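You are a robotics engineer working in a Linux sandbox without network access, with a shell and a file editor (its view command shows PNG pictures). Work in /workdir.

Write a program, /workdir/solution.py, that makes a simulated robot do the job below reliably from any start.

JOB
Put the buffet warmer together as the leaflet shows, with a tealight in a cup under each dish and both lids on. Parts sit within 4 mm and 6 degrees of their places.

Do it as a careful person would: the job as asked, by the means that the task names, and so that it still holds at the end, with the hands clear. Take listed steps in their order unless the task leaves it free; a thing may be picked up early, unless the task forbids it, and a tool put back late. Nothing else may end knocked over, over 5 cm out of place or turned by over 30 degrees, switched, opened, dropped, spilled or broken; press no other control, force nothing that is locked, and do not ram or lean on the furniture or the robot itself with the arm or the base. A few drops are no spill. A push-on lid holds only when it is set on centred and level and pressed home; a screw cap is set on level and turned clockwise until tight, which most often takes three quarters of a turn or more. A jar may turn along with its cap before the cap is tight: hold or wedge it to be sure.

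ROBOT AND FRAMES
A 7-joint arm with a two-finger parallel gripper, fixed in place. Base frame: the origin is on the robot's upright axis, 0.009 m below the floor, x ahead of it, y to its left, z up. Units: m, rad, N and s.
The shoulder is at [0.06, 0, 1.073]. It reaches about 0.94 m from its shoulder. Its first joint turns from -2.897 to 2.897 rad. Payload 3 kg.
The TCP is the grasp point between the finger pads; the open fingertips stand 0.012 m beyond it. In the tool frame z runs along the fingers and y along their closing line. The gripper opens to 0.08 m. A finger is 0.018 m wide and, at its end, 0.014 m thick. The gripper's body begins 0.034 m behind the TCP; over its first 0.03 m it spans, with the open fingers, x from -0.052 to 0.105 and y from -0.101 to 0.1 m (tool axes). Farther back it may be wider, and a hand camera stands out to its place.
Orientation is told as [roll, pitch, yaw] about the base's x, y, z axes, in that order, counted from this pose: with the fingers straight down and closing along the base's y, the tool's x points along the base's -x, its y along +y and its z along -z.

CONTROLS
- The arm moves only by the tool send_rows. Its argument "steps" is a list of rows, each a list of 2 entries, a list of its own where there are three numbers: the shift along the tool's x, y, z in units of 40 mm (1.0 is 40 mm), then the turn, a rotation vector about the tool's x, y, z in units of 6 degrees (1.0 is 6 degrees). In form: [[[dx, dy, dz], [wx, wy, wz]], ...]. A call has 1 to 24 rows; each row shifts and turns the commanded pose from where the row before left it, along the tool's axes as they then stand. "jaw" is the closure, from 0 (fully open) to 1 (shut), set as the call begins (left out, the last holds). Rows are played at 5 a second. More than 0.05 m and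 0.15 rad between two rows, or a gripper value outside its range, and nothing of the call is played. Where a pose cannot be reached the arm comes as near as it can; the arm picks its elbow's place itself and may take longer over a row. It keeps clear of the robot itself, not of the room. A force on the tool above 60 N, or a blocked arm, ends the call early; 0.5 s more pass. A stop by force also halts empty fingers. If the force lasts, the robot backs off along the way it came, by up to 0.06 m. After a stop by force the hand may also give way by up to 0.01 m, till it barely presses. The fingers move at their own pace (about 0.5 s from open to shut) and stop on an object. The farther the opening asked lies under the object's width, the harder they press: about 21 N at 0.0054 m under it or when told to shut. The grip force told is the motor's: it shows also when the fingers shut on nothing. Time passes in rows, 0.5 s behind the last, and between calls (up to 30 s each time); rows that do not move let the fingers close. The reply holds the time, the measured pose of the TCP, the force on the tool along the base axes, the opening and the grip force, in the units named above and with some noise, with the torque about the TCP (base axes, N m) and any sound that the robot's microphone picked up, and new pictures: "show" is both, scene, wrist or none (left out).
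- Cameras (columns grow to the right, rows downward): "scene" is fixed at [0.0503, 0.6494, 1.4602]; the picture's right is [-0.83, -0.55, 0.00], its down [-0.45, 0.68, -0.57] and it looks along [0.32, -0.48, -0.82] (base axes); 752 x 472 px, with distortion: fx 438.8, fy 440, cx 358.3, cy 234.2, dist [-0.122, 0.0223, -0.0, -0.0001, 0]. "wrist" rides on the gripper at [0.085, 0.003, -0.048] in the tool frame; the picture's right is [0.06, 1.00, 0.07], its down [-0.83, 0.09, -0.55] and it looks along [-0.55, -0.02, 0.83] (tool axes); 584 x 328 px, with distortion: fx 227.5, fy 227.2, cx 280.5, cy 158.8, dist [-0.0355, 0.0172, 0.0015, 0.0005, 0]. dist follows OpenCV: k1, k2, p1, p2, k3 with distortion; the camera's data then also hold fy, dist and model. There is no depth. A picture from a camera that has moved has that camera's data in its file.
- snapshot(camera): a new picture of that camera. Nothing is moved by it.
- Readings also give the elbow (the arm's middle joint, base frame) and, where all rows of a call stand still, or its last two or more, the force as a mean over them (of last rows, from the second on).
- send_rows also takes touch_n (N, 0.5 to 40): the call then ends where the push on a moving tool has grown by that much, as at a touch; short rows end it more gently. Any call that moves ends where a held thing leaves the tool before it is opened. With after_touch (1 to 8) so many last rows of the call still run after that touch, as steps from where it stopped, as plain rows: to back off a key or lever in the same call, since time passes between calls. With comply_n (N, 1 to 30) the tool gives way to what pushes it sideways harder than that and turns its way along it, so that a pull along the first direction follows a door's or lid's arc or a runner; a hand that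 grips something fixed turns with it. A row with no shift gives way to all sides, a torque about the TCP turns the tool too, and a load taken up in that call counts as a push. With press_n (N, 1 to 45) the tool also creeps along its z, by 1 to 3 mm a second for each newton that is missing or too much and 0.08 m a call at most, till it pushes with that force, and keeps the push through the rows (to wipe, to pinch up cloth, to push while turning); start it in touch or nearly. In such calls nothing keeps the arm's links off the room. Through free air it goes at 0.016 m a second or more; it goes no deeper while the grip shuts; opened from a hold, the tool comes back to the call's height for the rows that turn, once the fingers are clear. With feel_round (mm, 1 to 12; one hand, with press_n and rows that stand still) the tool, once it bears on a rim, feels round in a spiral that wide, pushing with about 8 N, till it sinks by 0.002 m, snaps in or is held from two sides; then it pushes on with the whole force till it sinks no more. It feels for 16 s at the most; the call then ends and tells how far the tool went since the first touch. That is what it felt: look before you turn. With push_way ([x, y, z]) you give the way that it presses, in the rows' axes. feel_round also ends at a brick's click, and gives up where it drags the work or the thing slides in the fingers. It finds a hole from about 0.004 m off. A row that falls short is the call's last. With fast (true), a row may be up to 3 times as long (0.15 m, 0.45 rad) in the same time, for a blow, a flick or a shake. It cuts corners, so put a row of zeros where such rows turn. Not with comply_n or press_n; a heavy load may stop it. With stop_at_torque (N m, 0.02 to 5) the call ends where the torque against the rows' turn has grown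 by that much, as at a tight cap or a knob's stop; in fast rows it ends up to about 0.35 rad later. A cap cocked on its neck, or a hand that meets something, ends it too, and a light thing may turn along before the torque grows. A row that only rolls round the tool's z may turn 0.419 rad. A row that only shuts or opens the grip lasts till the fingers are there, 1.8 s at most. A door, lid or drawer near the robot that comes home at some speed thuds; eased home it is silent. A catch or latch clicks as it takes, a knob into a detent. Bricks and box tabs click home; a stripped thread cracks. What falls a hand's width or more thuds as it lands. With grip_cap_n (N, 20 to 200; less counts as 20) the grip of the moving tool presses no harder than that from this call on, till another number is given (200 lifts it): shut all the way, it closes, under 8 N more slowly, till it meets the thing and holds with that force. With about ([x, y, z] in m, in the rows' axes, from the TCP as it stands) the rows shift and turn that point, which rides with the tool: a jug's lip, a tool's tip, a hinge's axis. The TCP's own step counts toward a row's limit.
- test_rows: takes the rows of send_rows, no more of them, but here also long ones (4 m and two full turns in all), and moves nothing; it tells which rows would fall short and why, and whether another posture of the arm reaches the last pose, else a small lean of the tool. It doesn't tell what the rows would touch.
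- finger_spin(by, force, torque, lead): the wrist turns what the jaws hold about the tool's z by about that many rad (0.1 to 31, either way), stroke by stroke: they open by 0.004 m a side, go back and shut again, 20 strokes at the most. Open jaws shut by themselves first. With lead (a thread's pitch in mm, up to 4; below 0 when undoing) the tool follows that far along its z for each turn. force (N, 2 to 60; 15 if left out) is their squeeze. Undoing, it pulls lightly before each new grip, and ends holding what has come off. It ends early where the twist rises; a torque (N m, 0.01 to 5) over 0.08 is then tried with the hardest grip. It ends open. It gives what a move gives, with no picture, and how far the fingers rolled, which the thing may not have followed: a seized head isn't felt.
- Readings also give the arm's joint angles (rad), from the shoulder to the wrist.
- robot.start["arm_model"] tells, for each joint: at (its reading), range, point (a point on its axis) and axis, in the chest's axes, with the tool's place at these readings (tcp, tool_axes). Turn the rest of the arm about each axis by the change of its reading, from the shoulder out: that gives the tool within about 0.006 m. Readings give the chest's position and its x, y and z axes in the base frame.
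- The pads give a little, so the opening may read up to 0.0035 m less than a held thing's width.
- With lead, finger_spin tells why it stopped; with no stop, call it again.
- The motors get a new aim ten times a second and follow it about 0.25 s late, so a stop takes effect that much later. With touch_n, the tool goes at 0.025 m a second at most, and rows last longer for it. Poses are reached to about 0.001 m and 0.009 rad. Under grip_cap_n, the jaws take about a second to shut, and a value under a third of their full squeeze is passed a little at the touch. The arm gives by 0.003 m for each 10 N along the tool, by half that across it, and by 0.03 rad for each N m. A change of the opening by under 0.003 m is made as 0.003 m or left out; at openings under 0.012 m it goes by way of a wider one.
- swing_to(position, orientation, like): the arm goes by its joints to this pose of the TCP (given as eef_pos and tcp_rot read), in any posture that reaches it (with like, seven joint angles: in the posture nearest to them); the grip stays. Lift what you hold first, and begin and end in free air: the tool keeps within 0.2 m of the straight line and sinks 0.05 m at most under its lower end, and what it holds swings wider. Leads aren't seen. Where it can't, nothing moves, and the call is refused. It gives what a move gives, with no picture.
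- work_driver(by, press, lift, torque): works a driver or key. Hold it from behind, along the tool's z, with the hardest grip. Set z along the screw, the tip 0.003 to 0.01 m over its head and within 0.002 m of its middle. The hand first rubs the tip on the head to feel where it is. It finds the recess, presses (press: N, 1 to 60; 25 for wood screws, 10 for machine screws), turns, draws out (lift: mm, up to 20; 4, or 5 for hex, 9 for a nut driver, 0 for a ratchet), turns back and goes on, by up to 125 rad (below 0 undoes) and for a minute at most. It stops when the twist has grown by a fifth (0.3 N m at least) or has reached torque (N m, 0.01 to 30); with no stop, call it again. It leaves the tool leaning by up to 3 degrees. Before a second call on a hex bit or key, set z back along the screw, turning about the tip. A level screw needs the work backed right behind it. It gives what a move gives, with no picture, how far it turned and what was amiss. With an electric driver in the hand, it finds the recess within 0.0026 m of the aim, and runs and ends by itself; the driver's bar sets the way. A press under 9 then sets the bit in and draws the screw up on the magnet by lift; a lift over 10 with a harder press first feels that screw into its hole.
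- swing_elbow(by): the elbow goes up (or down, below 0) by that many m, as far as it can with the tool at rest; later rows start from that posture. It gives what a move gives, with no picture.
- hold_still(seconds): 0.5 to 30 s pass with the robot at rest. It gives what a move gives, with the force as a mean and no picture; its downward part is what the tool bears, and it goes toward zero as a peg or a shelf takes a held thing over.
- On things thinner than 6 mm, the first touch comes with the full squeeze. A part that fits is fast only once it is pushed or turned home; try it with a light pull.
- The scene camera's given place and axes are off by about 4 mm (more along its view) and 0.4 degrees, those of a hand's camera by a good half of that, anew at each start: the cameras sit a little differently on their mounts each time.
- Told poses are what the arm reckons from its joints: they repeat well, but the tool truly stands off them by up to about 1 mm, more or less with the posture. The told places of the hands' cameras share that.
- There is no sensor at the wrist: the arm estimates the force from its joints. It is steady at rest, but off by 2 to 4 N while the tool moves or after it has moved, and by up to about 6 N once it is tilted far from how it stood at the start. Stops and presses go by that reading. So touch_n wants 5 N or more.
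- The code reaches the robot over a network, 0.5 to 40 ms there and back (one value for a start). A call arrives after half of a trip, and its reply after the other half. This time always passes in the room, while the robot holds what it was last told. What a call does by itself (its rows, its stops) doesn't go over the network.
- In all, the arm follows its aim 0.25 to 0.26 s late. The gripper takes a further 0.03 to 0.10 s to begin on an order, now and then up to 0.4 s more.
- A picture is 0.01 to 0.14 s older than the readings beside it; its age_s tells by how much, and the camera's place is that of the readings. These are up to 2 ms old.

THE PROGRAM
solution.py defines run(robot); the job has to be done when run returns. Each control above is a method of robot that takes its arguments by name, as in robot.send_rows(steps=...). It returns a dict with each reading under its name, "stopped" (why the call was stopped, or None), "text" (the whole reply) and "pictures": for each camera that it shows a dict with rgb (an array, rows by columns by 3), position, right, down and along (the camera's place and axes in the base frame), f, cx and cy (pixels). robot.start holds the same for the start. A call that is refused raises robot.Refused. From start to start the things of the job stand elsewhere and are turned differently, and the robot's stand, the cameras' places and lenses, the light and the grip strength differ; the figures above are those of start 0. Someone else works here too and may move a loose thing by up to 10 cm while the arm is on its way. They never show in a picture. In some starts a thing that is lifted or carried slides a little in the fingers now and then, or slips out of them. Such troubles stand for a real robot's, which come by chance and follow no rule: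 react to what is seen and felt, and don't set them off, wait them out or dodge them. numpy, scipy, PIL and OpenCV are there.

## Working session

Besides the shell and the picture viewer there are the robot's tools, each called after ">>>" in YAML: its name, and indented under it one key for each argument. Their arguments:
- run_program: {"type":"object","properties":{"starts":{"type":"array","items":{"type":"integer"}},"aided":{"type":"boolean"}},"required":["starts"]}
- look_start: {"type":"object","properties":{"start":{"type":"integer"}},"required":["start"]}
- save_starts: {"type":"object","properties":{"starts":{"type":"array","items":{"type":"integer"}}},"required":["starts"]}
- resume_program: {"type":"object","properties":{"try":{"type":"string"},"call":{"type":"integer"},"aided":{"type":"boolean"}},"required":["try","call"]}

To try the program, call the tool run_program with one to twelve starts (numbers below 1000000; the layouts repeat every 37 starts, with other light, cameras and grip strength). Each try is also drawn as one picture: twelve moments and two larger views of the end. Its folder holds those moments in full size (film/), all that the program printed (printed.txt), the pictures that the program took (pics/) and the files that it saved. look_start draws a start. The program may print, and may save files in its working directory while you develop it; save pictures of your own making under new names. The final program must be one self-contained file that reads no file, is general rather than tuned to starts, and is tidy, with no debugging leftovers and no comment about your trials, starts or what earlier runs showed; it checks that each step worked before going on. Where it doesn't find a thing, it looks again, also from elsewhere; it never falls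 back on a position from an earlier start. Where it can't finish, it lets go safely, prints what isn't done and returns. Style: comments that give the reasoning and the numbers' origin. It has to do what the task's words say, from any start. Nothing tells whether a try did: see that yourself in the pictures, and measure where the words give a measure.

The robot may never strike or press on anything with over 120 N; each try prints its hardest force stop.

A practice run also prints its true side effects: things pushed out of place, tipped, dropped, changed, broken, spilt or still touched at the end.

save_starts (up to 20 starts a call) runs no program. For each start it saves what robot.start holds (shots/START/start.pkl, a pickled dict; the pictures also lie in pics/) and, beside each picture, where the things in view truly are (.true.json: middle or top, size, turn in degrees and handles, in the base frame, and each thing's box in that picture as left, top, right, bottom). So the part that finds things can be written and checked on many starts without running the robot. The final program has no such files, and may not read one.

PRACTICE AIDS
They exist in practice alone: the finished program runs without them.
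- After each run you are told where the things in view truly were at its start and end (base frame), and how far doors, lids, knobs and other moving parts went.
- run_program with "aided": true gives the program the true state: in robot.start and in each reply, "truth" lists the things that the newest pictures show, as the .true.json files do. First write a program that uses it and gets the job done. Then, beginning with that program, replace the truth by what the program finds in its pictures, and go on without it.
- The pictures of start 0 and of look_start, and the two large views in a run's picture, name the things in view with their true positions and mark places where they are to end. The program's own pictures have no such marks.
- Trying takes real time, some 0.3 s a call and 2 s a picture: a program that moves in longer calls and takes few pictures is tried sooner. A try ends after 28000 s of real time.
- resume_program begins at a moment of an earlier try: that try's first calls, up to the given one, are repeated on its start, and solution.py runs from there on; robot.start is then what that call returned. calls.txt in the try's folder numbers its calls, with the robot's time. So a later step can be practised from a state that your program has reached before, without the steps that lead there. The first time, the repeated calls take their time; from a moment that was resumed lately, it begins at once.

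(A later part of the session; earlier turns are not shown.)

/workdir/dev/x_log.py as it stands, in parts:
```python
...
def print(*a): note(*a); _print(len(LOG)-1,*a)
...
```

```bash
cd /workdir/dev; cat src/20_vision.py src/30_search.py
```

```text
# ------------------------------------------------------------------ seeing

# Lightness and two colour differences. The steel frame is often as light as the table,
# so colour counts for more than it would in plain RGB.
OPPONENT = np.array([[0.33, 0.34, 0.33], [1.0, -1.0, 0.0], [0.3, 0.3, -0.6]], np.float32)


class Mount:
    """How a camera truly sits against its told pose, in the camera's own axes."""

    def __init__(self, doubt_m, doubt_rad):
        self.error = np.zeros(6)
        self.doubt = np.repeat([doubt_m, doubt_rad], 3)


class View:
    """A picture with its camera. `hiders` are what rode with the hand when it was taken."""

    def __init__(self, picture, mount, hiders=()):
        self.rgb = np.asarray(picture["rgb"], np.uint8)
        self.image = cv2.GaussianBlur(self.rgb.astype(np.float32) @ OPPONENT.T, (0, 0), 0.6)
        axes = np.column_stack([picture["right"], picture["down"], picture["along"]])
        self.told = Pose(picture["position"], Rotation.from_matrix(axes).as_matrix())
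        self.focal = np.array([picture["f"], picture.get("fy", picture["f"])])
        self.centre = np.array([picture["cx"], picture["cy"]])
        self.dist = np.array(picture.get("dist", np.zeros(5)), float)
        self.size = np.array(self.rgb.shape[1::-1])
        self.mount = mount
        self.hiders = list(hiders)

    @property
    def pose(self):
        return self.told @ Pose(self.mount.error[:3], turn(self.mount.error[3:]))

    def project(self, points):
        """Pixels of these points; far outside the picture for what the lens cannot see."""
        local = self.pose.inv() @ points
        depth = np.maximum(local[..., 2], 1e-4)
        x, y = local[..., 0] / depth, local[..., 1] / depth
        r2 = x * x + y * y
        k1, k2, p1, p2, k3 = self.dist
        gain = 1 + r2 * (k1 + r2 * (k2 + r2 * k3))
        bent = np.stack([x * gain + 2 * p1 * x * y + p2 * (r2 + 2 * x * x),
                         y * gain + 2 * p2 * x * y + p1 * (r2 + 2 * y * y)], -1)
        # Well beyond the picture's corners the distortion formula folds back.
        bent[r2 > 1.5 * np.sum((self.size / 2 / self.focal) ** 2)] = -9
        return bent * self.focal + self.centre

    def inside(self, pixels, border=2):
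        return ((pixels >= border) & (pixels <= self.size - 1 - border)).all(-1)

    def sample(self, pixels, image=None, mode=cv2.INTER_LINEAR):
        image = self.image if image is None else image
        return cv2.remap(image, pixels.astype(np.float32), None, mode, borderMode=cv2.BORDER_REPLICATE)

    @cached_property
    def cues(self):
        """For each pixel: the edge through it (a complex number at twice its angle) and darkness."""
        slope = (cv2.Sobel(self.image, -1, 1, 0) + 1j * cv2.Sobel(self.image, -1, 0, 1)) / 4
        light = self.image[..., 0]
        edge = np.sum(slope ** 2, -1) / (light + 30) ** 2
        # Faint and strong edges count alike, down to twice the grain's slope of about 0.015.
        edge /= cv2.GaussianBlur(np.abs(edge), (0, 0), 1.5) + 0.03 ** 2
        dark = np.clip(2 - 2.5 * self.rgb.max(-1) / np.percentile(self.rgb.max(-1), 70), -0.5, 0.5)
        return cv2.GaussianBlur(np.dstack([edge.real, edge.imag, dark]).astype(np.float32), (0, 0), 1.1)


class Sighting:
    """The edge samples of one part that one view shows, and the edges found beside them."""

    def __init__(self, part, view, others):
        self.part, self.view = part, view
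        edges, R, eye = part.shape.edges, part.pose.R, view.pose.p
        points = part.pose @ (edges[:, :3] * part.scale)
        face, side = edges[:, 6:9] @ R.T, edges[:, 9:12] @ R.T
        face_seen = np.sum(face * (eye - points), 1) > 0
        side_seen = np.sum(side * (eye - points), 1) > 0
        close_up = (face_seen | side_seen) & (norm(part.middle() - eye) < 0.145)
        keep = np.choose(edges[:, 13].astype(int), (face_seen, face_seen != side_seen, close_up))
        keep = np.flatnonzero(keep & view.inside(view.project(points), 4))
        keep = keep[~part.blocks(points[keep], eye, -0.2 * MM)]
        for other in list(others) + view.hiders:
            if other is not part and len(keep):
                keep = keep[~other.blocks(points[keep], eye, 1.5 * MM)]
        self.index = keep
        # A light face stands out only while it is turned up to the room's lamps.
        self.tone = np.where((edges[keep, 12] > 0) & (face[keep, 2] < 0.5), 0, edges[keep, 12]).astype(int)
        # Beyond a silhouette lies the way of both normals; beyond a crease, that of the side.
        self.outward = edges[keep, 9:12] + edges[keep, 6:9] * (face_seen != side_seen)[keep, None]
        rays = unit(points[keep] - eye)
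        self.on_dark = np.zeros(len(keep), bool)
        for other in others:
            if other is not part and other.name in ("panel", "base") and len(keep):
                self.on_dark |= other.blocks(points[keep], points[keep] + 0.4 * rays, 1.5 * MM)
        self.on_dark &= self.tone < 0
        self.shade = np.where(self.on_dark, 0, self.tone)

    def points(self):
        return self.part.pose @ (self.part.shape.edges[self.index, :3] * self.part.scale)

    def match(self, reach):
        """Look up to `reach` pixels to each side of every sample for the edge that it stands for."""
        view, points, R = self.view, self.points(), self.part.pose.R
        pixels = view.project(points)
        along = view.project(points + 1e-4 * self.part.shape.edges[self.index, 3:6] @ R.T) - pixels
        # An edge that points at the camera is crowded into few pixels and counts for less.
        self.worth = np.clip(norm(along) * 50 / 4, 0.05, 1)
        along = unit(along)
        # The true edges are rounded, so from close by they may lie 0.6 mm off the model's.
        self.slack = np.maximum(0.9, 0.6 * MM * view.focal[0] / norm(points - view.pose.p))
        across = along[:, ::-1] * (1, -1)
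        outward = view.project(points + 1e-4 * self.outward @ R.T) - pixels
        across *= np.where(np.sum(across * outward, 1) < 0, -1, 1)[:, None]
        steps = np.arange(-reach - 1, reach + 1.01, 0.5)
        line = pixels[:, None] + steps[:, None] * across[:, None]
        profile = sum(view.sample(line + k * along[:, None], mode=cv2.INTER_CUBIC) for k in (-1.3, 0, 1.3)) / 3
        slope = profile[:, 2:] - profile[:, :-2]
        strength = norm(slope) / (profile[..., 0].mean(1, keepdims=True) + 30)
        strength[slope[..., 0] * self.shade[:, None] > 0] = 0
        left, mid, right = strength[:, :-2], strength[:, 1:-1], strength[:, 2:]
        steps = steps[2:-2]
        merit = np.sqrt(np.minimum(mid, 0.1)) * np.exp(-0.5 * (steps / (0.8 * reach)) ** 2)
        merit[(mid < left) | (mid <= right)] = 0
        best = np.arange(len(mid)), merit.argmax(1)
        a, b, c = left[best], mid[best], right[best]
        self.miss = steps[best[1]] + 0.25 * np.clip((c - a) / (2 * b - a - c + 1e-9), -1, 1)
        self.strength = np.where(merit[best] > 0, b, 0)
        self.across = across
        self.found = pixels + self.miss[:, None] * across
        # Grain makes slopes of about 0.01 a pixel; true edges reach 0.03 and more.
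        self.sure = np.clip((self.strength - 0.008) / 0.022, 0, 1)

    def votes(self):
        """How much each sample counts, and how much of that the picture confirms."""
        self.match(2.5)
        worth = self.worth * np.where(self.on_dark, 0.3, 1)
        return worth, worth * self.sure * np.clip(1.5 - np.abs(self.miss) / self.slack, 0, 1)

    def residuals(self):
        """Pixels by which each sample misses its edge, and their change with its place."""
        points = self.points()
        pixels = self.view.project(points[:, None] + 1e-5 * np.vstack([np.zeros(3), np.eye(3)]))
        miss = np.sum((pixels - self.found[:, None]) * self.across[:, None], -1)
        return points, miss[:, 0], (miss[:, 1:] - miss[:, :1]) / 1e-5


def sight(parts, views, others):
    found = [Sighting(part, view, others) for part in parts for view in views]
    return [s for s in found if len(s.index) >= 6]


def fit(parts, views, others, doubt, reaches=(5, 4, 3, 2, 1.5), about=None, calibrate=False):
    """Move the parts so that their edges lie on those in the views (Gauss-Newton).

    `doubt` holds how far each of the six coordinates may be off at the outset: shift and turn
    in base axes, or in the frame `about`. With `calibrate`, the parts' common size and the
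    camera's mounting are fitted along with them.
    """
    count, mount = 6 * len(parts), views[0].mount
    stiffness = np.r_[np.resize(doubt, count), 0.05, mount.doubt] ** -2.0
    drift = np.r_[np.zeros(count + 1), mount.error]
    size = count + 7 if calibrate else count
    for k, reach in enumerate(reaches):
        if k % 2 == 0:
            sightings = sight(parts, views, others)
        for s in sightings:
            s.match(reach)
        for _ in range(2):
            normal, pull = np.diag(stiffness), stiffness * drift
            for s in sightings:
                points, miss, slope = s.residuals()
                pivot, eye = about or Pose(s.part.pose.p), s.view.pose
                arm = points - pivot.p
                jacobian = np.hstack([slope @ pivot.R, np.cross(arm, slope) @ pivot.R,
                                      np.sum(slope * arm, 1, keepdims=True),
                                      -slope @ eye.R, -np.cross(points - eye.p, slope) @ eye.R])
                # Edges are found to about half a pixel; strays fade out by the square.
                weight = s.sure * s.worth / (1 + (miss / (0.2 * reach ** 1.7 + 0.3)) ** 2) ** 2 / 0.5 ** 2
                where = np.r_[6 * parts.index(s.part) + np.arange(6), count + np.arange(7)]
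                normal[np.ix_(where, where)] += jacobian.T @ (jacobian * weight[:, None])
                pull[where] += jacobian.T @ (weight * miss)
            step = -np.linalg.solve(normal[:size, :size], pull[:size])
            drift[:size] += step
            for part, move in zip(parts, step[:count].reshape(-1, 6)):
                pivot = about or Pose(part.pose.p)
                part.pose = part.pose.turned(pivot.R @ move[3:], pivot.p).shifted(pivot.R @ move[:3])
                part.scale *= 1 + (step[count] if calibrate else 0)
            mount.error = drift[count + 1:].copy()


def support(part, views, others):
    """The share of the part's visible edges that the views confirm; None if too few are in sight.

    Dark, light and plain edges count alike, so that a dish cannot pass for a lid without a knob.
    """
    hits, total = np.zeros((2, 3))
    for s in sight([part], views, others):
        worth, confirmed = s.votes()
        hits += np.bincount(s.tone + 1, confirmed, 3)
        total += np.bincount(s.tone + 1, worth, 3)
    if total.sum() < 12:
        return None
    return float(np.average(hits / (total + 1), weights=np.minimum(total, 20)))


def weakest_support(part, views, others):
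    """The support along the direction in space that has least of it.

    Straight edges in the room can bear out the long sides of an outline, but not its ends;
    and a chance match in a single view bears out no depth.
    """
    hits, total = np.zeros((3, 3)), 4 * np.eye(3)
    for s in sight([part], views, others):
        worth, confirmed = s.votes()
        ways = unit(s.residuals()[2])
        hits += ways.T * confirmed @ ways
        total += ways.T * worth @ ways
    return eigh(hits, total)[0][0]


def locate(part, views, others, doubt, about=None, also=()):
    """The best fit of a part near its pose, or `also` near these, and the support for it.

    Rims have two edges a few millimetres apart, and a fit may take one for the other. So unless
    it is plainly right it is begun anew from either side, and has to do clearly better there.
    """
    about = about or upright(part.pose.p, part.pose.yaw)
    # Starts that move no edge by a millimetre, 50 mm from the pivot, would end the same.
    nudges = 0.75 * np.diag(doubt)[doubt * np.repeat([1, 0.05], 3) > MM]
    best, pose = 0.0, part.pose
    starts = [about @ Pose(nudge[:3], turn(nudge[3:])) @ about.inv() @ part.pose for nudge in (*nudges, *-nudges)]
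    for start in (part.pose, *starts, *also):
        trial = part.moved_to(start)
        fit([trial], views, others, doubt, about=about)
        share = support(trial, views, others)
        if share is None and start is part.pose and not also:
            return part.pose, None
        if (share or 0) > best + 0.04:
            best, pose = share, trial.pose
        if best > 0.85:
            break
    return pose, best


def locate_edge_on(panel, view, others, hand, also):
    """The pose of a panel in the hand. Seen edge-on, it hardly shows how far it has slid down.

    So the starts keep their heights, and are rated more strictly than by `support`: half by
    silhouettes that fit to 0.4 pixels, and half by creases that stand well out of the grain.
    """
    best, pose = 0.0, panel.pose
    for start in (panel.pose, *also):
        trial = panel.moved_to(start)
        fit([trial], [view], others, (MM, 0.3 * MM, 0.2 * MM, 0.003, 0.02, 0.001), about=hand)
        for s in sight([trial], [view], others):
            crease = panel.shape.edges[s.index, 13] == CLOSE_UP
            worth = s.votes()[0] * s.slack * ~crease
            sharp = s.sure * np.exp(-0.5 * (s.miss / 0.4) ** 2)
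            plain = np.clip((s.strength - 0.008) / 0.08, 0, 1) * np.clip(1.5 - np.abs(s.miss) / s.slack, 0, 1)
            merit = (sharp @ worth / (worth.sum() + 1) + plain @ crease / (crease.sum() + 1)) / 2
            # A true slide gains 0.2 to 0.3 by this measure, a chance match up to 0.06.
            merit -= 0.12 * (start is not panel.pose)
            if merit > best:
                best, pose = merit, trial.pose
    return pose


def relief(part, views, others):
    """How deep the darkest mark on a round part's top is, in the view that shows it best."""
    radius, height = part.shape.skin.max(0)[1:] * part.scale
    disc = lattice(np.arange(-15, 16), np.arange(-15, 16), 0) / (20 * MM)
    disc = disc[norm(disc) < 0.75]
    points = part.pose @ (disc * radius + height * Z)
    smooth = np.polynomial.polynomial.polyvander2d(disc[:, 0], disc[:, 1], (2, 2))
    depths = []
    for view in views:
        eye, pixels = view.pose.p, view.project(points)
        if (unit(eye - points[0]) @ part.pose.R[:, 2] > 0.4 and view.inside(pixels).all()
                and not any(other.blocks(points, eye, MM).any() for other in others + view.hiders)):
            light = view.sample(pixels[None], cv2.GaussianBlur(view.image[..., 0], (0, 0), 0.7))[0]
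            marks = smooth @ np.linalg.lstsq(smooth, light, rcond=None)[0] - light
            depths.append(marks.max() / (light.mean() + 10))
    # A wick or a cup's inside gives about 0.15, a bare foot 0.02; an unseen end counts as neither.
    return max(depths, default=0.05)


def true_way_up(part, views, others):
    """The outline of a cup or tealight is the same either way up, but its foot is bare."""
    flipped = part.moved_to(part.pose.turned(np.pi * part.pose.R[:, 0], part.middle()))
    return max(part, flipped, key=lambda guess: relief(guess, views, others)).pose

# --------------------------------------------------------------- searching

class Volume:
    """What several views say about the space over a rectangle, in level layers of square cells.

    An edge that truly lies in a layer falls on the same cells from every view and adds up;
    edges at other heights are smeared out.
    """

    def __init__(self, views, middle, half, cell=3 * MM):
        self.views, self.middle, self.cell = views, middle, cell
        xs, ys = (np.arange(-h, h, cell) for h in half)
        self.grid = middle @ np.dstack([*np.meshgrid(xs, ys), np.zeros((len(ys), len(xs)))])
        self.layers = {}

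    def layer(self, k):
        if k not in self.layers:
            total, seen = 0, 0
            for view in self.views:
                pixels = view.project(self.grid + k * self.cell * Z).astype(np.float32)
                cues = view.sample(pixels, view.cues)
                edge = cues[..., 0] + 1j * cues[..., 1]
                # A slope s in the picture is the slope a*s + b*conj(s) in the layer.
                by_y, by_x = np.gradient(pixels[..., 0] + 1j * pixels[..., 1])
                a, b = by_x.conj() + 1j * by_y.conj(), by_x + 1j * by_y
                level = a * a * edge + 2 * a * b * np.abs(edge) + b * b * edge.conj()
                level *= np.abs(edge) / (np.abs(level) + 1e-9)
                inside = view.inside(pixels)
                total += np.stack([level.real, level.imag, cues[..., 2]]) * inside
                seen += inside.astype(np.float32)
            self.layers[k] = total / (seen + 0.5)
        return self.layers[k]

    def template(self, shape, scale, R):
        """Cells (counted from under the part's middle), cues and weights that a part turned by R shows."""
        R = self.middle.R.T @ R
        edges, skin = shape.edges[shape.edges[:, 13] != CLOSE_UP], shape.skin @ R.T * scale
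        foot = np.r_[skin[:, :2].mean(0), skin[:, 2].min()]
        upper = (np.abs(edges[:, 3:6] @ R[2]) < 0.6) & ((edges[:, 6:9] + edges[:, 9:12]) @ R[2] > 0.3)
        edges = edges[upper][::max(1, upper.sum() // 48)]
        along = edges[:, 3:6] @ (R[0] + 1j * R[1])
        weight = -along ** 2 / np.abs(along) ** 2 / len(edges)
        for cue, points, weights in ((0, edges[:, :3], weight.real), (1, edges[:, :3], weight.imag),
                                     (2, shape.dark, np.full(len(shape.dark), 0.4 / max(1, len(shape.dark))))):
            for cell, w in zip(np.rint((points @ R.T * scale - foot) / self.cell).astype(int), weights):
                if abs(w) * len(edges) > 0.2:
                    yield cell, cue, w

    def candidates(self, name, scale, turns, heights, count):
        """The best places for a part whose lowest point is at one of these heights over the middle."""
        shape, (rows, columns) = SHAPES[name], self.grid.shape[:2]
        best = np.full((rows, columns), -1, np.float32)
        choice = np.zeros((rows, columns, 2), int)
        for t, R in enumerate(turns):
            terms = [(dz, cue, w, np.s_[max(0, -dy):rows - max(0, dy), max(0, -dx):columns - max(0, dx)],
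                      np.s_[max(0, dy):rows - max(0, -dy), max(0, dx):columns - max(0, -dx)])
                     for (dx, dy, dz), cue, w in self.template(shape, scale, R)]
            for k in np.unique(np.rint(np.array(heights) / self.cell).astype(int)):
                score = np.zeros_like(best)
                for dz, cue, w, to, source in terms:
                    cv2.scaleAdd(self.layer(k + dz)[cue][source], w, score[to], score[to])
                choice[score > best] = t, k
                np.maximum(best, score, out=best)
        peaks = np.argwhere(best == ndimage.maximum_filter(best, 7))
        found = []
        for row, column in peaks[np.argsort(-best[tuple(peaks.T)])[:count]]:
            t, k = choice[row, column]
            skin = shape.skin @ turns[t].T * scale
            foot = np.r_[skin[:, :2].mean(0), skin[:, 2].min()]
            pose = Pose(self.grid[row, column] + k * self.cell * Z - foot, turns[t])
            found.append((best[row, column], Part(name, pose, scale)))
        return found


def stances(name, lean=0.0, lying=False, cell=3 * MM):
    """Turns of a part that leans by this angle from standing, or from `lying` on its face.

    They are so closely spaced that one of them has the outline right to about a cell.
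    """
    shape = SHAPES[name]
    rest = turn(lying * np.pi / 2 * X)
    outline = (shape.skin @ rest.T)[:, :2]
    step = 1.5 * cell / norm(outline - outline.mean(0)).max()
    yaws = np.arange(0, 2 * np.pi if lying else shape.period, step) if shape.period else [0]
    # From above, a wrong lean shows only half as much as a wrong yaw.
    ways = 1 + int(2 * np.pi * np.sin(lean) / max(step, 0.12))
    return [turn(lean * heading(2 * np.pi * k / ways)) @ turn(yaw * Z) @ rest for k in range(ways) for yaw in yaws]
```

```bash
cd /workdir/dev; cat ev.py t27.py t19.py; ls ../runs/031_start81/pics | sed -n '1,400p' | grep png | tr '\n' ' ' | cut -c1-1500
```

```text
from lib import *
from PIL import Image
class Run:
    def __init__(s,run):
        s.dir=f'/workdir/runs/{run}'; s.LOG,s.EV=pickle.load(open(s.dir+'/log.pkl','rb'))
        s.files=dict(zip([n for n,l in enumerate(s.LOG) if 'wrist' in l[2]['pictures']],sorted(glob.glob(s.dir+'/pics/*_wrist.png'),key=lambda f:int(os.path.basename(f).split('_')[0]))))
    def pose(s,n):
        r=s.LOG[n][2]; return Pose(r['eef_pos'],Rotation.from_euler('xyz',r['tcp_rot']).as_matrix()@DOWN)
    def view(s,n,err):
        r=s.LOG[n][2]; p=dict(r['pictures']['wrist']); p['rgb']=np.array(Image.open(s.files[n]).convert('RGB'))
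        m=Mount(3*MM,.005); m.error=np.array(err); h=s.pose(n)
        v=View(p,m,[Part('finger',h@upright(side*r['gripper_width']/2*Y,yaw)) for side,yaw in ((1,0),(-1,np.pi))]); v.n=n; return v
    def event(s,kind,n,name=None):
        return [e for e in s.EV if e[0]==kind and e[1][-1]==n and (name is None or e[2][0]==name)][0]
    def truth(s,n,p):
        T=[t for t in (s.LOG[n][2].get('truth') or []) if NAMES.get(t['name'])==p.name]
        return min(T,key=lambda t:norm(t['centre']-p.middle())) if T else None
if os.path.exists('/workdir/view/ev.png'): os.remove('/workdir/view/ev.png')
def P(d): return Part(d[0],Pose(d[1],d[2]),d[3])
def save(im,name): Image.fromarray(im).save(f'/workdir/view/{name}.png')
if __name__=='__main__':
    ims=[]
    for a in sys.argv[1:]:
        run,kind,n,*nm=a.split(':'); R=Run(run); e=R.event(kind,int(n),*nm); p=P(e[3]); O=[P(d) for d in e[4]]
        for m in e[1]: ims.append(draw(R.view(m,e[5]),[p],O,k=1.5))
    if len(ims)%2: ims.append(ims[0]*0)
    save(np.vstack([np.hstack(ims[i:i+2]) for i in range(0,len(ims),2)]),'ev')
# replay take_stock's local search on recorded views: t27.py RUN STOCKCALL NAME
from ev import *
import types,time
def stock(run,call,name):
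    R=Run(run); e=[e for e in R.EV if e[0]=='stock' and e[1]-1==call][0]
    ns=[n for n in sorted(R.files) if n>call][:4]; V=[R.view(n,e[5]) for n in ns]
    Sc=Scene(types.SimpleNamespace(shoulder=np.array([.06,0,1.07])))
    ps=[P(d) for d in e[3]+e[4]]; Sc.add(ps[0]); Sc.scale=ps[0].scale; Sc.table=ps[0].pose.p[2]
    spot=np.r_[e[2][0][:2],Sc.table]
    Sc.loose=ps[1:]
    if not Sc.missing(name): Sc.loose.remove(min([p for p in ps if p.name==name],key=lambda p:norm((p.middle()-spot)[:2])))
    return R,Sc,V,spot,ns
if __name__=='__main__':
    R,Sc,V,spot,ns=stock(sys.argv[1],int(sys.argv[2]),sys.argv[3]); t=time.time()
    Sc.search_all(Volume(V,upright(spot),(.22,.22)),thorough=True); print('missing',[n for n in KIT if Sc.missing(n)],time.time()-t)
    def line(p): 
        t=R.truth(ns[-1],p); return '%s err %s tilt %.0f/%d sup %.2f weak %.2f under %.2f'%(p.name,((p.middle()-t['centre'])*1e3).round(1),np.degrees(p.pose.tilt),t['tilt'],support(p,V,Sc.parts) or 0,weakest_support(p,V,Sc.parts),p.lies_under(Sc.others(p)))
    for g in sorted(Sc.guesses,key=lambda g:-g.score-(support(g.part,V,Sc.parts) or 0))[:6]: print('%.2f'%g.score,line(g.part))
    K=Sc.parts; Sc.adopt_rest(sys.argv[3]); print('ADOPT',[line(p) for p in Sc.parts if p not in K])
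from ev import *
for r in sys.argv[1:]:
    R=Run(r); e=[e for e in R.EV if e[0]=='track'][-1]; O=[P(d) for d in [e[3]]+e[4]]; b=[p for p in O if p.name=='base'][0]
    Bs=[(n,t) for n,l in enumerate(R.LOG) for t in l[2].get('truth') or [] if t['name']=='warmer base']; B=Bs[-1][1]
    bp=upright(b.pose.p,np.radians(B['yaw'])+wrap(b.pose.yaw-np.radians(B['yaw']),np.pi)); tp=Pose(B['centre'],bp.R)
    s=''
    for nm in('frame','dish','lid'):
        for p in O:
            if p.name==nm:
                t=next(t for t in (R.truth(n,p) for n in range(len(R.LOG)-1,0,-1)) if t and norm(t['centre']-p.middle())<.02)
                a=bp.inv()@p.middle()*1000; c=tp.inv()@t['centre']*1000; x=np.sign(a[0])*57*b.scale*(nm!='frame')
                s+=' %s %.1f,%.1f(%.1f,%.1f)'%(nm[0],a[0]-x,a[1],c[0]-x,c[1])
    print(r[9:],Bs[0][1]['centre']==B['centre'],s)
000_scene.png 000_wrist.png 004_wrist.png 008_wrist.png 010_wrist.png 013_wrist.png 016_wrist.png 018_wrist.png 021_wrist.png 023_wrist.png 026_wrist.png 029_wrist.png 031_wrist.png 036_wrist.png 039_wrist.png 044_wrist.png 050_wrist.png 055_wrist.png 069_wrist.png 072_wrist.png 076_wrist.png 079_wrist.png 084_wrist.png 095_wrist.png 100_wrist.png 116_wrist.png 118_wrist.png 123_wrist.png 125_wrist.png 130_wrist.png 141_wrist.png 146_wrist.png 159_wrist.png 161_wrist.png 165_wrist.png 168_wrist.png 172_wrist.png 183_wrist.png 188_wrist.png 202_wrist.png 204_wrist.png 208_wrist.png 211_wrist.png 215_wrist.png 221_wrist.png 225_wrist.png 235_wrist.png 237_wrist.png 240_wrist.png 242_wrist.png 247_wrist.png 263_wrist.png 265_wrist.png 268_wrist.png 270_wrist.png 274_wrist.png 285_wrist.png 292_wrist.png 294_wrist.png 296_wrist.png 298_wrist.png 302_wrist.png 304_wrist.png 308_wrist.png 313_wrist.png 317_wrist.png 331_wrist.png 333_wrist.png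 338_wrist.png 340_wrist.png 342_wrist.png 344_wrist.png 347_wrist.png 350_wrist.png 352_wrist.png 354_wrist.png 356_wrist.png 358_wrist.png 360_wrist.png 362_wrist.png 365_wrist.png 367_wrist.png 369_wrist.png 374_wrist.png 376_wrist.png 378_wrist.png 380_wrist.png 383_wrist.png 386_wrist.png 388_wrist.png 390_wrist.png 392_wrist.png 394_wrist.png 396_wrist.png 398_wrist.png 400_wrist.png 402_wrist.png 405_wrist.png 408_wrist.png 410_wrist.png 415_wrist.png 418_wrist.png 420_wrist.png 422_wrist.png 426_wrist.png 429_wrist.png 431_wrist.png 43
```

```bash
cd /workdir/dev; python3 ev.py 031_start81:track:293:panel 031_start81:hand:277 031_start81:hand:274; python3 - <<'E'
from lib import *
LOG,EV=pickle.load(open('/workdir/runs/031_start81/log.pkl','rb'))
for n in range(274,296):
    r=LOG[n][2]
    print(n,LOG[n][0],np.round(r['eef_pos'],4),np.round(r['tcp_rot'],3),r['contact_force'],r['gripper_width'],[(np.round(np.array(t['centre'])*1000,1),t['tilt'],t['yaw']) for t in r.get('truth') or [] if 'panel' in t['name'] or 'base' in t['name']])
E
```

```text
274 send_rows [0.676  0.2944 0.8148] [-0.007 -0.305 -0.836] [-1.1, 0.7, -3.9] 0.0194 [(array([617., 385., 761.]), 0, -50.0), (array([544., 473., 808.]), 0, -140.0), (array([730., 279., 793.]), 78, -140.0)]
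275 send_rows [0.6762 0.2944 0.9029] [-0.007 -0.305 -0.836] [-0.2, 0.8, -2.4] 0.0194 [(array([617., 385., 761.]), 0, -50.0), (array([544., 473., 808.]), 0, -140.0), (array([730., 279., 881.]), 78, -140.0)]
276 send_rows [0.6747 0.2694 0.9043] [-0.002  1.058 -0.866] [1.5, -1.3, 0.1] 0.0194 [(array([617., 385., 761.]), 0, -50.0), (array([544., 473., 808.]), 0, -140.0), (array([690., 298., 854.]), 2, -140.0)]
277 send_rows [0.6747 0.2695 0.9043] [-0.004  1.058 -0.866] [1.3, -1.2, 0.1] 0.0194 [(array([617., 385., 761.]), 0, -50.0), (array([544., 473., 808.]), 0, -140.0), (array([690., 298., 854.]), 2, -140.0)]
278 send_rows [0.6747 0.2691 0.8829] [-0.004  1.058 -0.866] [0.8, -1.2, 0.1] 0.0194 [(array([617., 385., 761.]), 0, -50.0), (array([544., 473., 808.]), 0, -140.0), (array([690., 298., 832.]), 2, -140.0)]
279 send_rows [0.6751 0.2677 0.884 ] [-0.004  1.058 -0.866] [0.7, 0.0, 0.1] 0.0194 [(array([617., 385., 761.]), 0, -50.0), (array([544., 473., 808.]), 0, -140.0), (array([690., 296., 833.]), 2, -140.0)]
280 send_rows [0.6751 0.2678 0.8837] [-0.004  1.058 -0.866] [0.8, 0.1, 0.2] 0.0194 [(array([617., 385., 761.]), 0, -50.0), (array([544., 473., 808.]), 0, -140.0), (array([690., 296., 833.]), 2, -140.0)]
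281 send_rows [0.6741 0.2684 0.8833] [-0.004  1.058 -0.866] [1.0, -0.7, -1.0] 0.0194 [(array([617., 385., 761.]), 0, -50.0), (array([544., 473., 808.]), 0, -140.0), (array([689., 297., 833.]), 2, -140.0)]
282 send_rows [0.6754 0.2686 0.883 ] [-0.004  1.058 -0.867] [0.6, -1.6, -2.3] 0.0194 [(array([617., 385., 761.]), 0, -50.0), (array([544., 473., 808.]), 0, -140.0), (array([691., 297., 832.]), 2, -140.0)]
283 send_rows [0.6749 0.2678 0.8841] [-0.004  1.058 -0.865] [0.5, -0.4, -2.1] 0.0194 [(array([617., 385., 761.]), 0, -50.0), (array([544., 473., 808.]), 0, -140.0), (array([690., 297., 833.]), 2, -140.0)]
284 send_rows [0.6745 0.2675 0.8735] [-0.005  1.059 -0.867] [-1.2, -0.1, 1.5] 0.0194 [(array([617., 385., 761.]), 0, -50.0), (array([544., 473., 808.]), 0, -140.0), (array([690., 296., 823.]), 2, -140.0)]
285 send_rows [0.6743 0.2678 0.8743] [-0.005  1.058 -0.866] [-1.1, -0.5, 0.2] 0.0194 [(array([617., 385., 761.]), 0, -50.0), (array([544., 473., 808.]), 0, -140.0), (array([690., 296., 824.]), 2, -140.0)]
286 send_rows [0.6745 0.2678 0.8745] [-0.004  1.058 -0.866] [-1.3, -0.9, 1.1] 0.0294 [(array([617., 385., 761.]), 0, -50.0), (array([544., 473., 808.]), 0, -140.0), (array([689., 298., 816.]), 10, -140.0)]
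287 send_rows [0.6747 0.268  0.9148] [-0.004  1.058 -0.866] [1.8, -0.9, -1.2] 0.0294 [(array([617., 385., 761.]), 0, -50.0), (array([544., 473., 808.]), 0, -140.0), (array([688., 299., 816.]), 10, -140.0)]
288 send_rows [0.6744 0.268  0.919 ] [-0.005  1.058 -0.866] [0.3, -0.6, -0.6] 0.0294 [(array([617., 385., 761.]), 0, -50.0), (array([544., 473., 808.]), 0, -140.0), (array([688., 299., 816.]), 10, -140.0)]
289 send_rows [0.6744 0.268  0.919 ] [-0.005  1.058 -0.866] [0.3, -0.6, -0.6] 0.0799 [(array([617., 385., 761.]), 0, -50.0), (array([544., 473., 808.]), 0, -140.0), (array([688., 299., 816.]), 10, -140.0)]
290 send_rows [0.6891 0.2968 0.9436] [-0.007 -0.005 -0.457] [-1.8, 0.9, -1.4] 0.0799 [(array([617., 385., 761.]), 0, -50.0), (array([544., 473., 808.]), 0, -140.0), (array([688., 299., 816.]), 10, -140.0)]
291 send_rows [0.6891 0.2968 0.9434] [-0.007 -0.004 -0.459] [-1.7, 0.9, -1.4] 0.0799 [(array([617., 385., 761.]), 0, -50.0), (array([544., 473., 808.]), 0, -140.0), (array([688., 299., 816.]), 10, -140.0)]
292 send_rows [0.6919 0.2956 0.9437] [ 0.002 -0.007  0.943] [-1.4, 0.8, -1.5] 0.0799 [(array([617., 385., 761.]), 0, -50.0), (array([544., 473., 808.]), 0, -140.0), (array([688., 299., 816.]), 10, -140.0)]
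293 send_rows [0.6921 0.2954 0.9432] [ 0.002 -0.004  0.942] [-1.6, -0.2, -0.8] 0.0799 [(array([617., 385., 761.]), 0, -50.0), (array([544., 473., 808.]), 0, -140.0), (array([688., 299., 816.]), 10, -140.0)]
294 send_rows [0.6919 0.2954 0.9789] [ 0.002 -0.004  0.942] [-1.7, 1.0, -0.6] 0.0799 [(array([617., 385., 761.]), 0, -50.0), (array([544., 473., 808.]), 0, -140.0), (array([688., 299., 816.]), 10, -140.0)]
295 send_rows [0.6919 0.2955 0.979 ] [ 0.002 -0.004  0.942] [-1.7, 1.0, -0.6] 0.0799 [(array([617., 385., 761.]), 0, -50.0), (array([544., 473., 808.]), 0, -140.0), (array([688., 299., 816.]), 10, -140.0)]
```

View /workdir/view/ev.png

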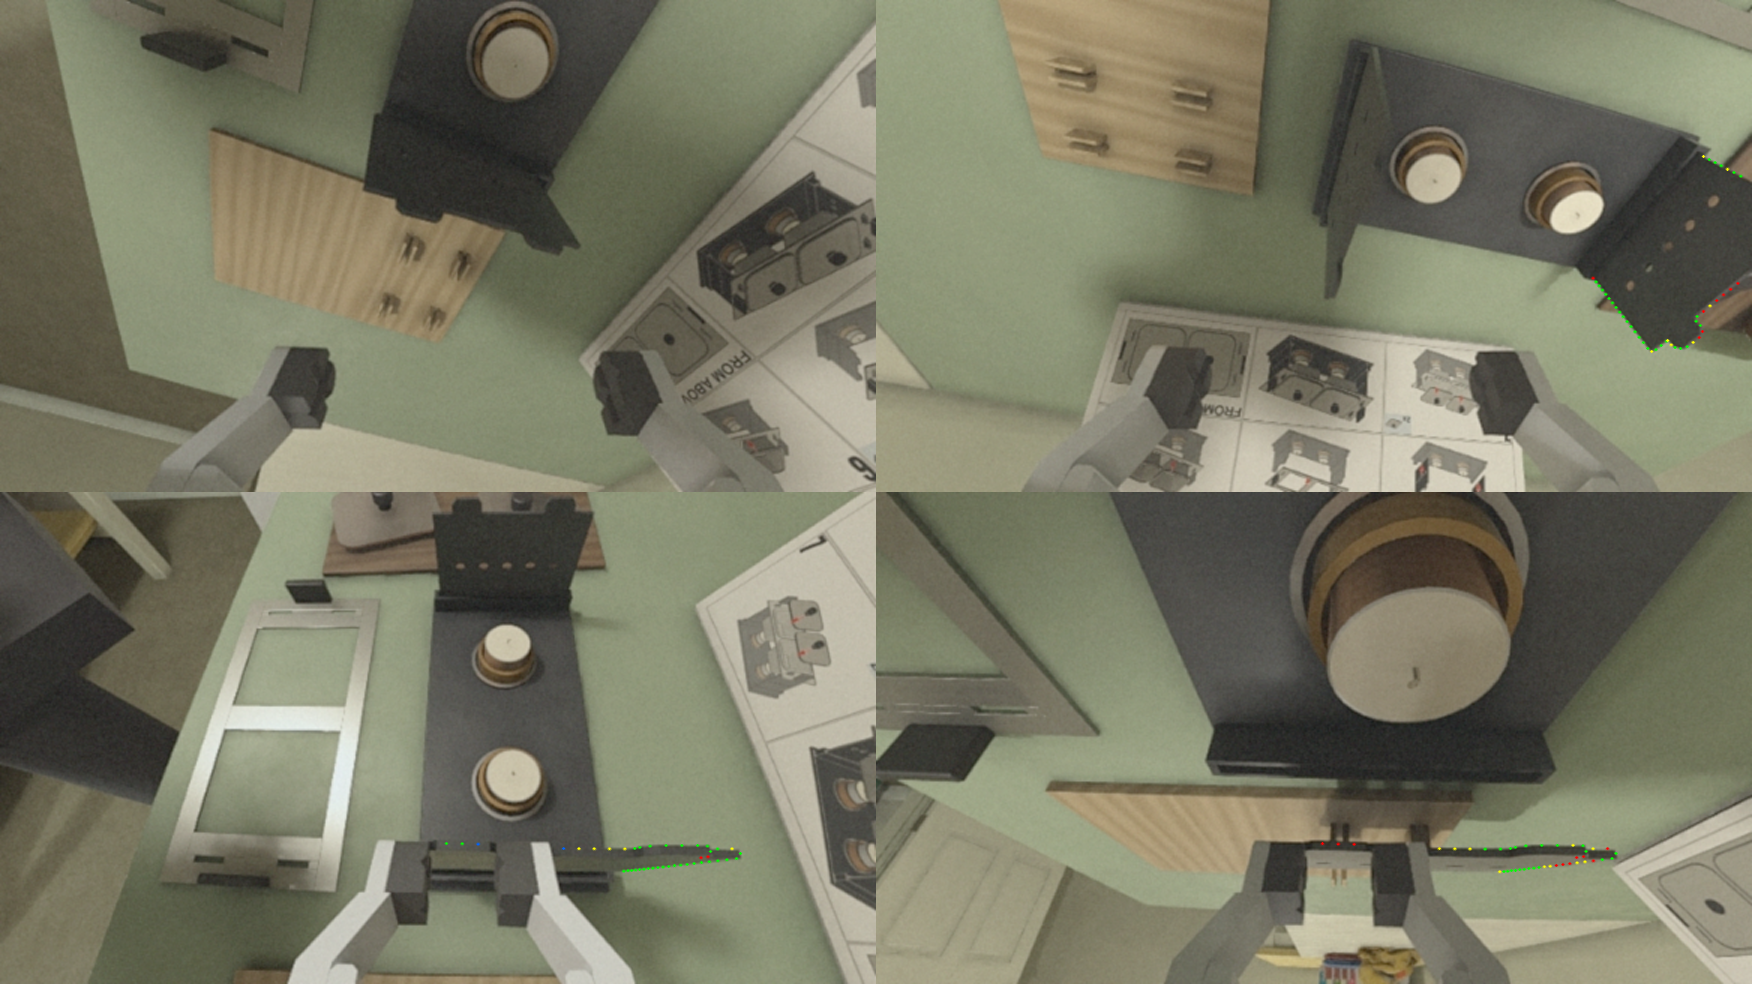

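```bash
cd /workdir/dev; cat src/50_plan.py
```

```text
# ---------------------------------------------------------------- planning

# The leaflet's steps, with lengths in mm. `places` are the seats in the carrier's frame, and `entry`
# is how far a part sinks into its seat. One that stops more than `slack` too high has caught on an
# edge. `ledge` is how high above its foot the fingertips have to stay to clear the carrier by 2 mm:
# fingers that rest on it would drag it along as they open.
Step = namedtuple("Step", "name count carrier places yaw entry slack ledge")
STEPS = {step.name: step for step in (
    Step("cup", 2, "base", ((57, 0, 9), (-57, 0, 9)), 0, 4, 3.2, 5),
    Step("tealight", 2, "cup", ((0, 0, 3.8),), 0, 12, 3.2, 13),
    Step("panel", 2, "base", ((122, 0, 8.7), (-122, 0, 8.7)), np.pi / 2, 18, 12, 20),
    Step("frame", 1, "base", ((0, 0, 107.2),), 0, 10, 3.2, 0),
    Step("dish", 2, "frame", ((57, 0, -44.6), (-57, 0, -44.6)), 0, 47, 6.7, 49),
    Step("lid", 2, "dish", ((0, 0, 43.7),), 0, 6, 3.2, 8),
)}
# Opening fingers may tip a standing panel against its channel's wall; one that sinks the last bit stays upright.
PANEL_FALL = 2 * MM

# The hand's body stays over the height of the boards everywhere, and a load over that of the holders.
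BOARD, HOLDERS = 8 * MM, 24 * MM
WRIST_RADIUS = 50 * MM

# `hand` is the tool's pose in the part's frame.
Grip = namedtuple("Grip", "hand width opening cost")
# `tilt` is the turn from upright with which the part arrives, if one move cannot quite right it.
Plan = namedtuple("Plan", "part grip seat tilt cost")
TILT_COST = 8       # per radian; a cost of 1 stands for a tight or awkward, but workable move


class Seat(namedtuple("Seat", "carrier place")):
    """A place on a carrier. It moves with that, but is always taken to be level."""

    @property
    def pose(self):
        return upright(self.carrier.pose.p, self.carrier.pose.yaw) @ self.place


def finger_boxes(opening):
    """Lower and upper corners of boxes around a finger, in tool axes with y taken unsigned."""
    boxes = [((-9, 0, -4), (9, 14, 12)), ((-10, 8, -10), (10, 18, -4)),
             ((-10, 12, -16), (10, 22, -10)), ((-11, 12, -34), (11, 26, -16))]
    return np.array(boxes) * MM + opening / 2 * Y


def body_boxes(camera):
    """The gripper's body in three tiers, the wrist, the block on its back, the stalk and the camera."""
    fixed = [((-21, 0, -50), (21, 102, -34)), ((-26, 0, -70), (26, 102, -50)),
             ((-32, 0, -105), (32, 102, -70)), ((-46, 0, -250), (46, 46, -102)),
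             ((-52, 0, -84), (-30, 16, -44)), ((30, 0, -95), (80, 10, -62))]
    housing = np.array([((-10, 0, -30), (12, 21, 4)), ((12, 0, -30), (23, 21, -5))])
    return np.vstack([np.array(fixed) * MM, housing * MM + camera * (1, 0, 1)])


def distances(points, hand, boxes):
    """How near the points come to each of these boxes of the hand."""
    local = hand.inv() @ points
    local[:, 1] = np.abs(local[:, 1])
    gaps = np.maximum(boxes[:, 0] - local[:, None], local[:, None] - boxes[:, 1])
    return norm(np.maximum(gaps, 0)).min(0, initial=1.0)


def tightness(gaps):
    """A cost for small gaps beside the fingers; steep under 2.5 mm, which sight and arm may use up."""
    return shortfall(gaps.min(), 0.5 * MM, 6 * MM) + sum(2 * shortfall(gap, 0.5 * MM, 2.5 * MM) for gap in gaps)


def hull_points(boxes):
    """Points on the lower faces of these boxes, on both sides of the hand."""
    points = np.vstack([lattice(np.linspace(a[0], b[0], 4), np.linspace(a[1], b[1], 4), b[2])
                        for a, b in boxes / MM])
    return np.vstack([points, points * (1, -1, 1)])


def tip_points(opening):
    reach = opening / 2 + 14 * MM
    return np.array(list(product((-9 * MM, 9 * MM), (-reach, 0, reach), (12 * MM,))))


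def holds(name):
    """Where a part can be held: the fingertips' place (mm), the hand's yaw, the width and a cost."""
    around, both = np.radians(np.arange(0, 360, 10)), (0, np.pi)

    def across(width, *depths):
        # The pads are 18 mm wide, so they still cover the diameter from 6 mm off it.
        return [(off * heading(yaw) + z * Z, yaw, width, cost + abs(off) / 12)
                for yaw, off, (z, cost) in product(around, (0, -6, 6), depths)]

    if name == "cup":           # as deep as the surface under it allows, or else by its wall
        walls = [(22.5 * heading(yaw + side + np.pi / 2) + 5 * Z, yaw, 4.5, 0.7) for yaw in around for side in both]
        return across(48, (2.5, 0)) + walls
    if name == "tealight":      # the tips must stay above the cup's rim, so it falls the last 4 mm
        return across(38, (10, 0), (15, 1.5))
    if name == "lid":
        return [((0, 0, 18), yaw, 23, 0) for yaw in around]
    if name == "panel":         # between the tabs; less deep where the other panel stands close
        return [((x, 0, z), yaw, 3, cost + abs(x) / 20) for yaw in both for x in (0, -10, 10)
                for z, cost in ((69, 0), (76, 0.1), (82, 0.4), (86, 1))]
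    if name == "frame":         # across a handle, where the pads bear its weight without twisting
        return [((x, 0, 6), yaw + np.pi / 2, 8, 0) for yaw in both for x in (-136, 136)]
    # A dish is pinched across its rim, which is 13 mm wide with the wall.
    rims = [(48, 0, np.pi / 2), (-48, 0, np.pi / 2), (0, 56.5, 0), (0, -56.5, 0)]
    return [((x, y, 41.5), yaw + along, 13, abs(y) / 200) for yaw in both for x, y, along in rims]


def standing_grips(part):
    """Leaning gains reach or room but costs accuracy."""
    for (tips, yaw, width, cost), lean in product(holds(part.name), np.radians(np.arange(-40, 41, 5))):
        centre = (np.array(tips) * part.scale + (12 * np.cos(lean) + 9 * abs(np.sin(lean))) * Z) * MM
        yield hand_pose(centre, yaw, lean), width, cost + 2.5 * abs(lean)


def tab_grips(part):
    """A fallen panel is wider than the jaws, so the pads' corners take it across a tab.

    With the hand leaning out over the tab by 45 degrees, as much the other way stands it up.
    """
    face = np.copysign(1, part.pose.R[2, 1]) * Y
    shoulder = Pose(PANEL[2] * MM * part.scale * Z, np.column_stack([Z, np.cross(face, Z), face]))
    pad = lattice(np.linspace(-9, 9, 73), 0, np.linspace(0, 12, 49))
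    leans = np.radians((50, 45, 40, 35, 30, 0, -20, -40))
    for side, yaw, out, below in product((-1, 1), (0, np.pi), leans, (0.7, 1.5, 2.5, 4)):
        hand = hand_pose(side * TAB[0] * MM * part.scale * Y, yaw, -out * np.cos(yaw))
        # The tab's straight side is only 7 mm long. To cover it, the pads go as far below the panel as
        # they can with a light press, and as near to its body as they can without landing on it.
        hand = hand.shifted(-((hand @ pad)[:, 2].min() + (PANEL[1] + below) * MM) * Z)
        low = (hand @ pad)[(hand @ pad)[:, 2] < (PANEL[1] - 0.5) * MM]
        yield shoulder @ hand.shifted((1.2 * MM - low[:, 0].min()) * X), 2 * TAB[1], 5.5 - below


def tilts(part, hand):
    """The turns from upright with which a part can arrive in this grip, the smallest first.

    Low over a seat, the hand can lean 40 degrees toward its camera and 64 the other way.
    """
    lean = np.arctan2(-hand.R[2, 0], -hand.R[2, 2])
    limits = np.radians((40, 35, 30, 20, 0))
    rests = set(lean - np.clip(lean, -1.6 * limits, limits)) if is_overturned(part) else [0]
    return [rest * hand.R[:, 1] for rest in sorted(rests, key=abs)]


def is_overturned(part):
    return not part.shape.period and part.pose.tilt > 0.7


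def righting_grips(part):
    """Grips across a level diameter of an overturned cup or tealight, about which the hand turns it."""
    axis, lowest = part.pose.R[:, 2], part.foot()
    for yaw, lean in product(np.radians(np.arange(0, 360, 10)), np.radians(np.arange(-60, 41, 5))):
        hand = hand_pose(part.middle(), yaw, lean)
        skew = hand.R[:, 1] @ axis
        if abs(skew) < 0.15:
            hand = hand.turned(skew * np.cross(axis, hand.R[:, 1])) @ Pose(-7 * MM * Z)
            sunk = lowest + 1.5 * MM - (hand @ tip_points(0))[:, 2].min()
            hand = part.pose.inv() @ hand.shifted(max(0, sunk) * Z)
            yield hand, np.ptp(part.shape.skin[:, 0]) / MM, TILT_COST * norm(tilts(part, hand)[0])


def grips(part):
    """All grips of a part, the plainest first, each with the jaws 14 or 6 mm wider than the part."""
    ways = list(righting_grips(part) if is_overturned(part) else standing_grips(part))
    if part.name == "panel" and part.pose.tilt > 0.5:
        ways += tab_grips(part)
    return sorted((Grip(hand, width * MM * part.scale, (width * part.scale + spare) * MM, cost + (14 - spare) / 20)
                   for hand, width, cost in ways for spare in (14, 6)), key=lambda grip: grip.cost)


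def release(part, hand, width, tilt):
    """Where, counted from its seat, a part has to be let go because it or the fingertips can go no lower."""
    pose = Pose().turned(tilt, part.pose.inv() @ part.middle())
    fall = max(-part.moved_to(pose).foot(), PANEL_FALL * (part.name == "panel"),
               STEPS[part.name].ledge * MM * part.scale - (pose @ hand @ tip_points(width))[:, 2].min())
    if part.name != "dish":
        return pose.shifted(fall * Z)
    # Swinging out of the pinch, a dish would jolt the frame sideways; so its far rim rests first.
    out = unit(hand.p * (1, 1, 0)).round()
    near_rim, far_rim = ((side * out * FLANGE[:3] + FLANGE[3] * Z) * MM * part.scale for side in (1, -1))
    return Pose().turned(np.cross(out, Z) * fall / norm(near_rim - far_rim), far_rim)


class Planner:
    """Chooses grips and heights of travel that keep the hand clear of all but the part in question."""

    def __init__(self, scene, part=None):
        self.arm, self.table = scene.arm, scene.table
        obstacles = scene.others(part) + scene.fixtures
        self.points = np.vstack([other.skin() for other in obstacles] + [np.zeros((0, 3))])
        self.plates = [(other.pose.inv(), np.array(half[:3]) * MM * other.scale) for other in obstacles
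                       for name, half in (("base", BASE_HALF), ("board", BOARD_HALF)) if other.name == name]
        self.body = body_boxes(self.arm.camera)
        self.hull = hull_points(self.body)

    def headroom(self, points):
        """How high the points are over the table, or over a plate that they come within 2 mm of."""
        ground = np.full(len(points), self.table)
        for into, size in self.plates:
            ground[(np.abs(into @ points)[:, :2] < size[:2] + 2 * MM).all(1)] = self.table + size[2]
        return (points[:, 2] - ground).min()

    def cost(self, hand, opening, bound, fingers_up=0.0):
        """How tight and awkward a pose of the hand is. The count is given up at the bound."""
        near = self.points[norm(self.points - hand @ (-0.1 * Z)) < 0.17]
        terms = (
            lambda: 0.06 * (self.arm.spin(hand) - bearing(hand.p - self.arm.shoulder)) ** 2,
            lambda: 3 * shortfall(self.headroom(hand @ tip_points(opening)), -2 * MM, 1.5 * MM),
            lambda: 2 * shortfall((hand @ self.hull)[:, 2].min() - self.table - BOARD, 1.5 * MM, 20 * MM),
            lambda: 2 * shortfall(distances(near, hand, self.body).min(), 2 * MM, 12 * MM),
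            lambda: tightness(distances(near, hand.shifted(fingers_up * Z), finger_boxes(opening))),
            lambda: self.arm.strain(hand),
            lambda: 2 * shortfall(self.cloud.query(self.arm.wrist_balls(hand))[0].min() - WRIST_RADIUS, 0, 20 * MM))
        total = 0.0
        for term in terms:
            total += term()
            if total >= bound:
                return np.inf
        return total

    def best(self, part, seats, tried=(), bound=np.inf, given=None):
        """The cheapest way, if any, to put the part on one of the seats: in the given grip, or one not yet tried."""
        best = None
        period = part.shape.period or np.pi / 6
        seats = [Seat(carrier, place @ upright((0, 0, 0), yaw))
                 for carrier, place in seats for yaw in np.arange(0, 6.28, period)]
        for grip in [given] if given else grips(part):
            if grip.cost >= bound:
                break
            hand = part.pose @ grip.hand
            # A tilted part is best taken across its level diameter.
            cost = grip.cost + 2 * abs(hand.R[2, 1])
            cost += sum(norm(hand.p - old.p) < 0.015 and abs(hand.R[:, 1] @ old.R[:, 1]) > 0.8 for old in tried)
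            cost += self.cost(hand, grip.opening, bound - cost)
            options = tilts(part, grip.hand) if cost < bound else []
            for tilt in options:
                landing = release(part, grip.hand, grip.width, tilt) @ grip.hand
                for seat in seats:
                    total = cost + TILT_COST * (norm(tilt) - norm(options[0]))
                    total += self.cost(seat.pose @ landing, grip.width + 10 * MM, bound - total, 7 * MM)
                    if total < bound and self.can_carry(hand, seat.pose @ landing):
                        best, bound = Plan(part, grip, seat, tilt, total), total
        return best

    def lay_byes(self, panel, board, seats):
        """The best ways to lay a panel across the empty holders, to stand it up in a seat from there."""
        costs = {}
        for yaw in np.radians(np.arange(0, 360, 15)):
            lying = Pose(np.array([0, PANEL[2] / 2, PANEL[1]]) * MM * panel.scale, turn(np.pi / 2 * X))
            place = Seat(board, upright(np.array(HOLDERS_TOP) * MM * board.scale, yaw) @ lying)
            plan = self.best(panel.moved_to(place.pose), seats, bound=min(costs.values(), default=np.inf) + 1)
            if plan:
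                costs[place] = plan.cost
        return [place for place, cost in costs.items() if cost < min(costs.values()) + 1]

    def can_carry(self, a, b):
        height = max(a.p[2], b.p[2]) + 0.1
        way = self.arm.between(a.at_height(height), b.at_height(height), 0.1, 0.4)
        return all(self.arm.strain(pose) < np.inf for pose in way)

    def travel_height(self, a, b, load=np.zeros((0, 3))):
        """The least height of the tool at which it and its load pass 25 mm over everything."""
        riders = np.vstack([self.hull, tip_points(self.arm.opening), load])
        height = self.table
        for pose in [a] + self.arm.between(a, b, 0.02, 0.1):
            points = np.vstack([pose @ riders, self.arm.wrist_balls(pose) - WRIST_RADIUS * Z])
            under = np.full(len(points), self.table + HOLDERS)
            pairs = cKDTree(points[:, :2]).sparse_distance_matrix(self.plan_view, 0.03, output_type="ndarray")
            np.maximum.at(under, pairs["i"], self.points[pairs["j"], 2])
            height = max(height, np.max(under - points[:, 2]) + pose.p[2] + 25 * MM)
        return height

    @cached_property
    def cloud(self):
        return cKDTree(self.points)

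    @cached_property
    def plan_view(self):
        return cKDTree(self.points[:, :2])
```

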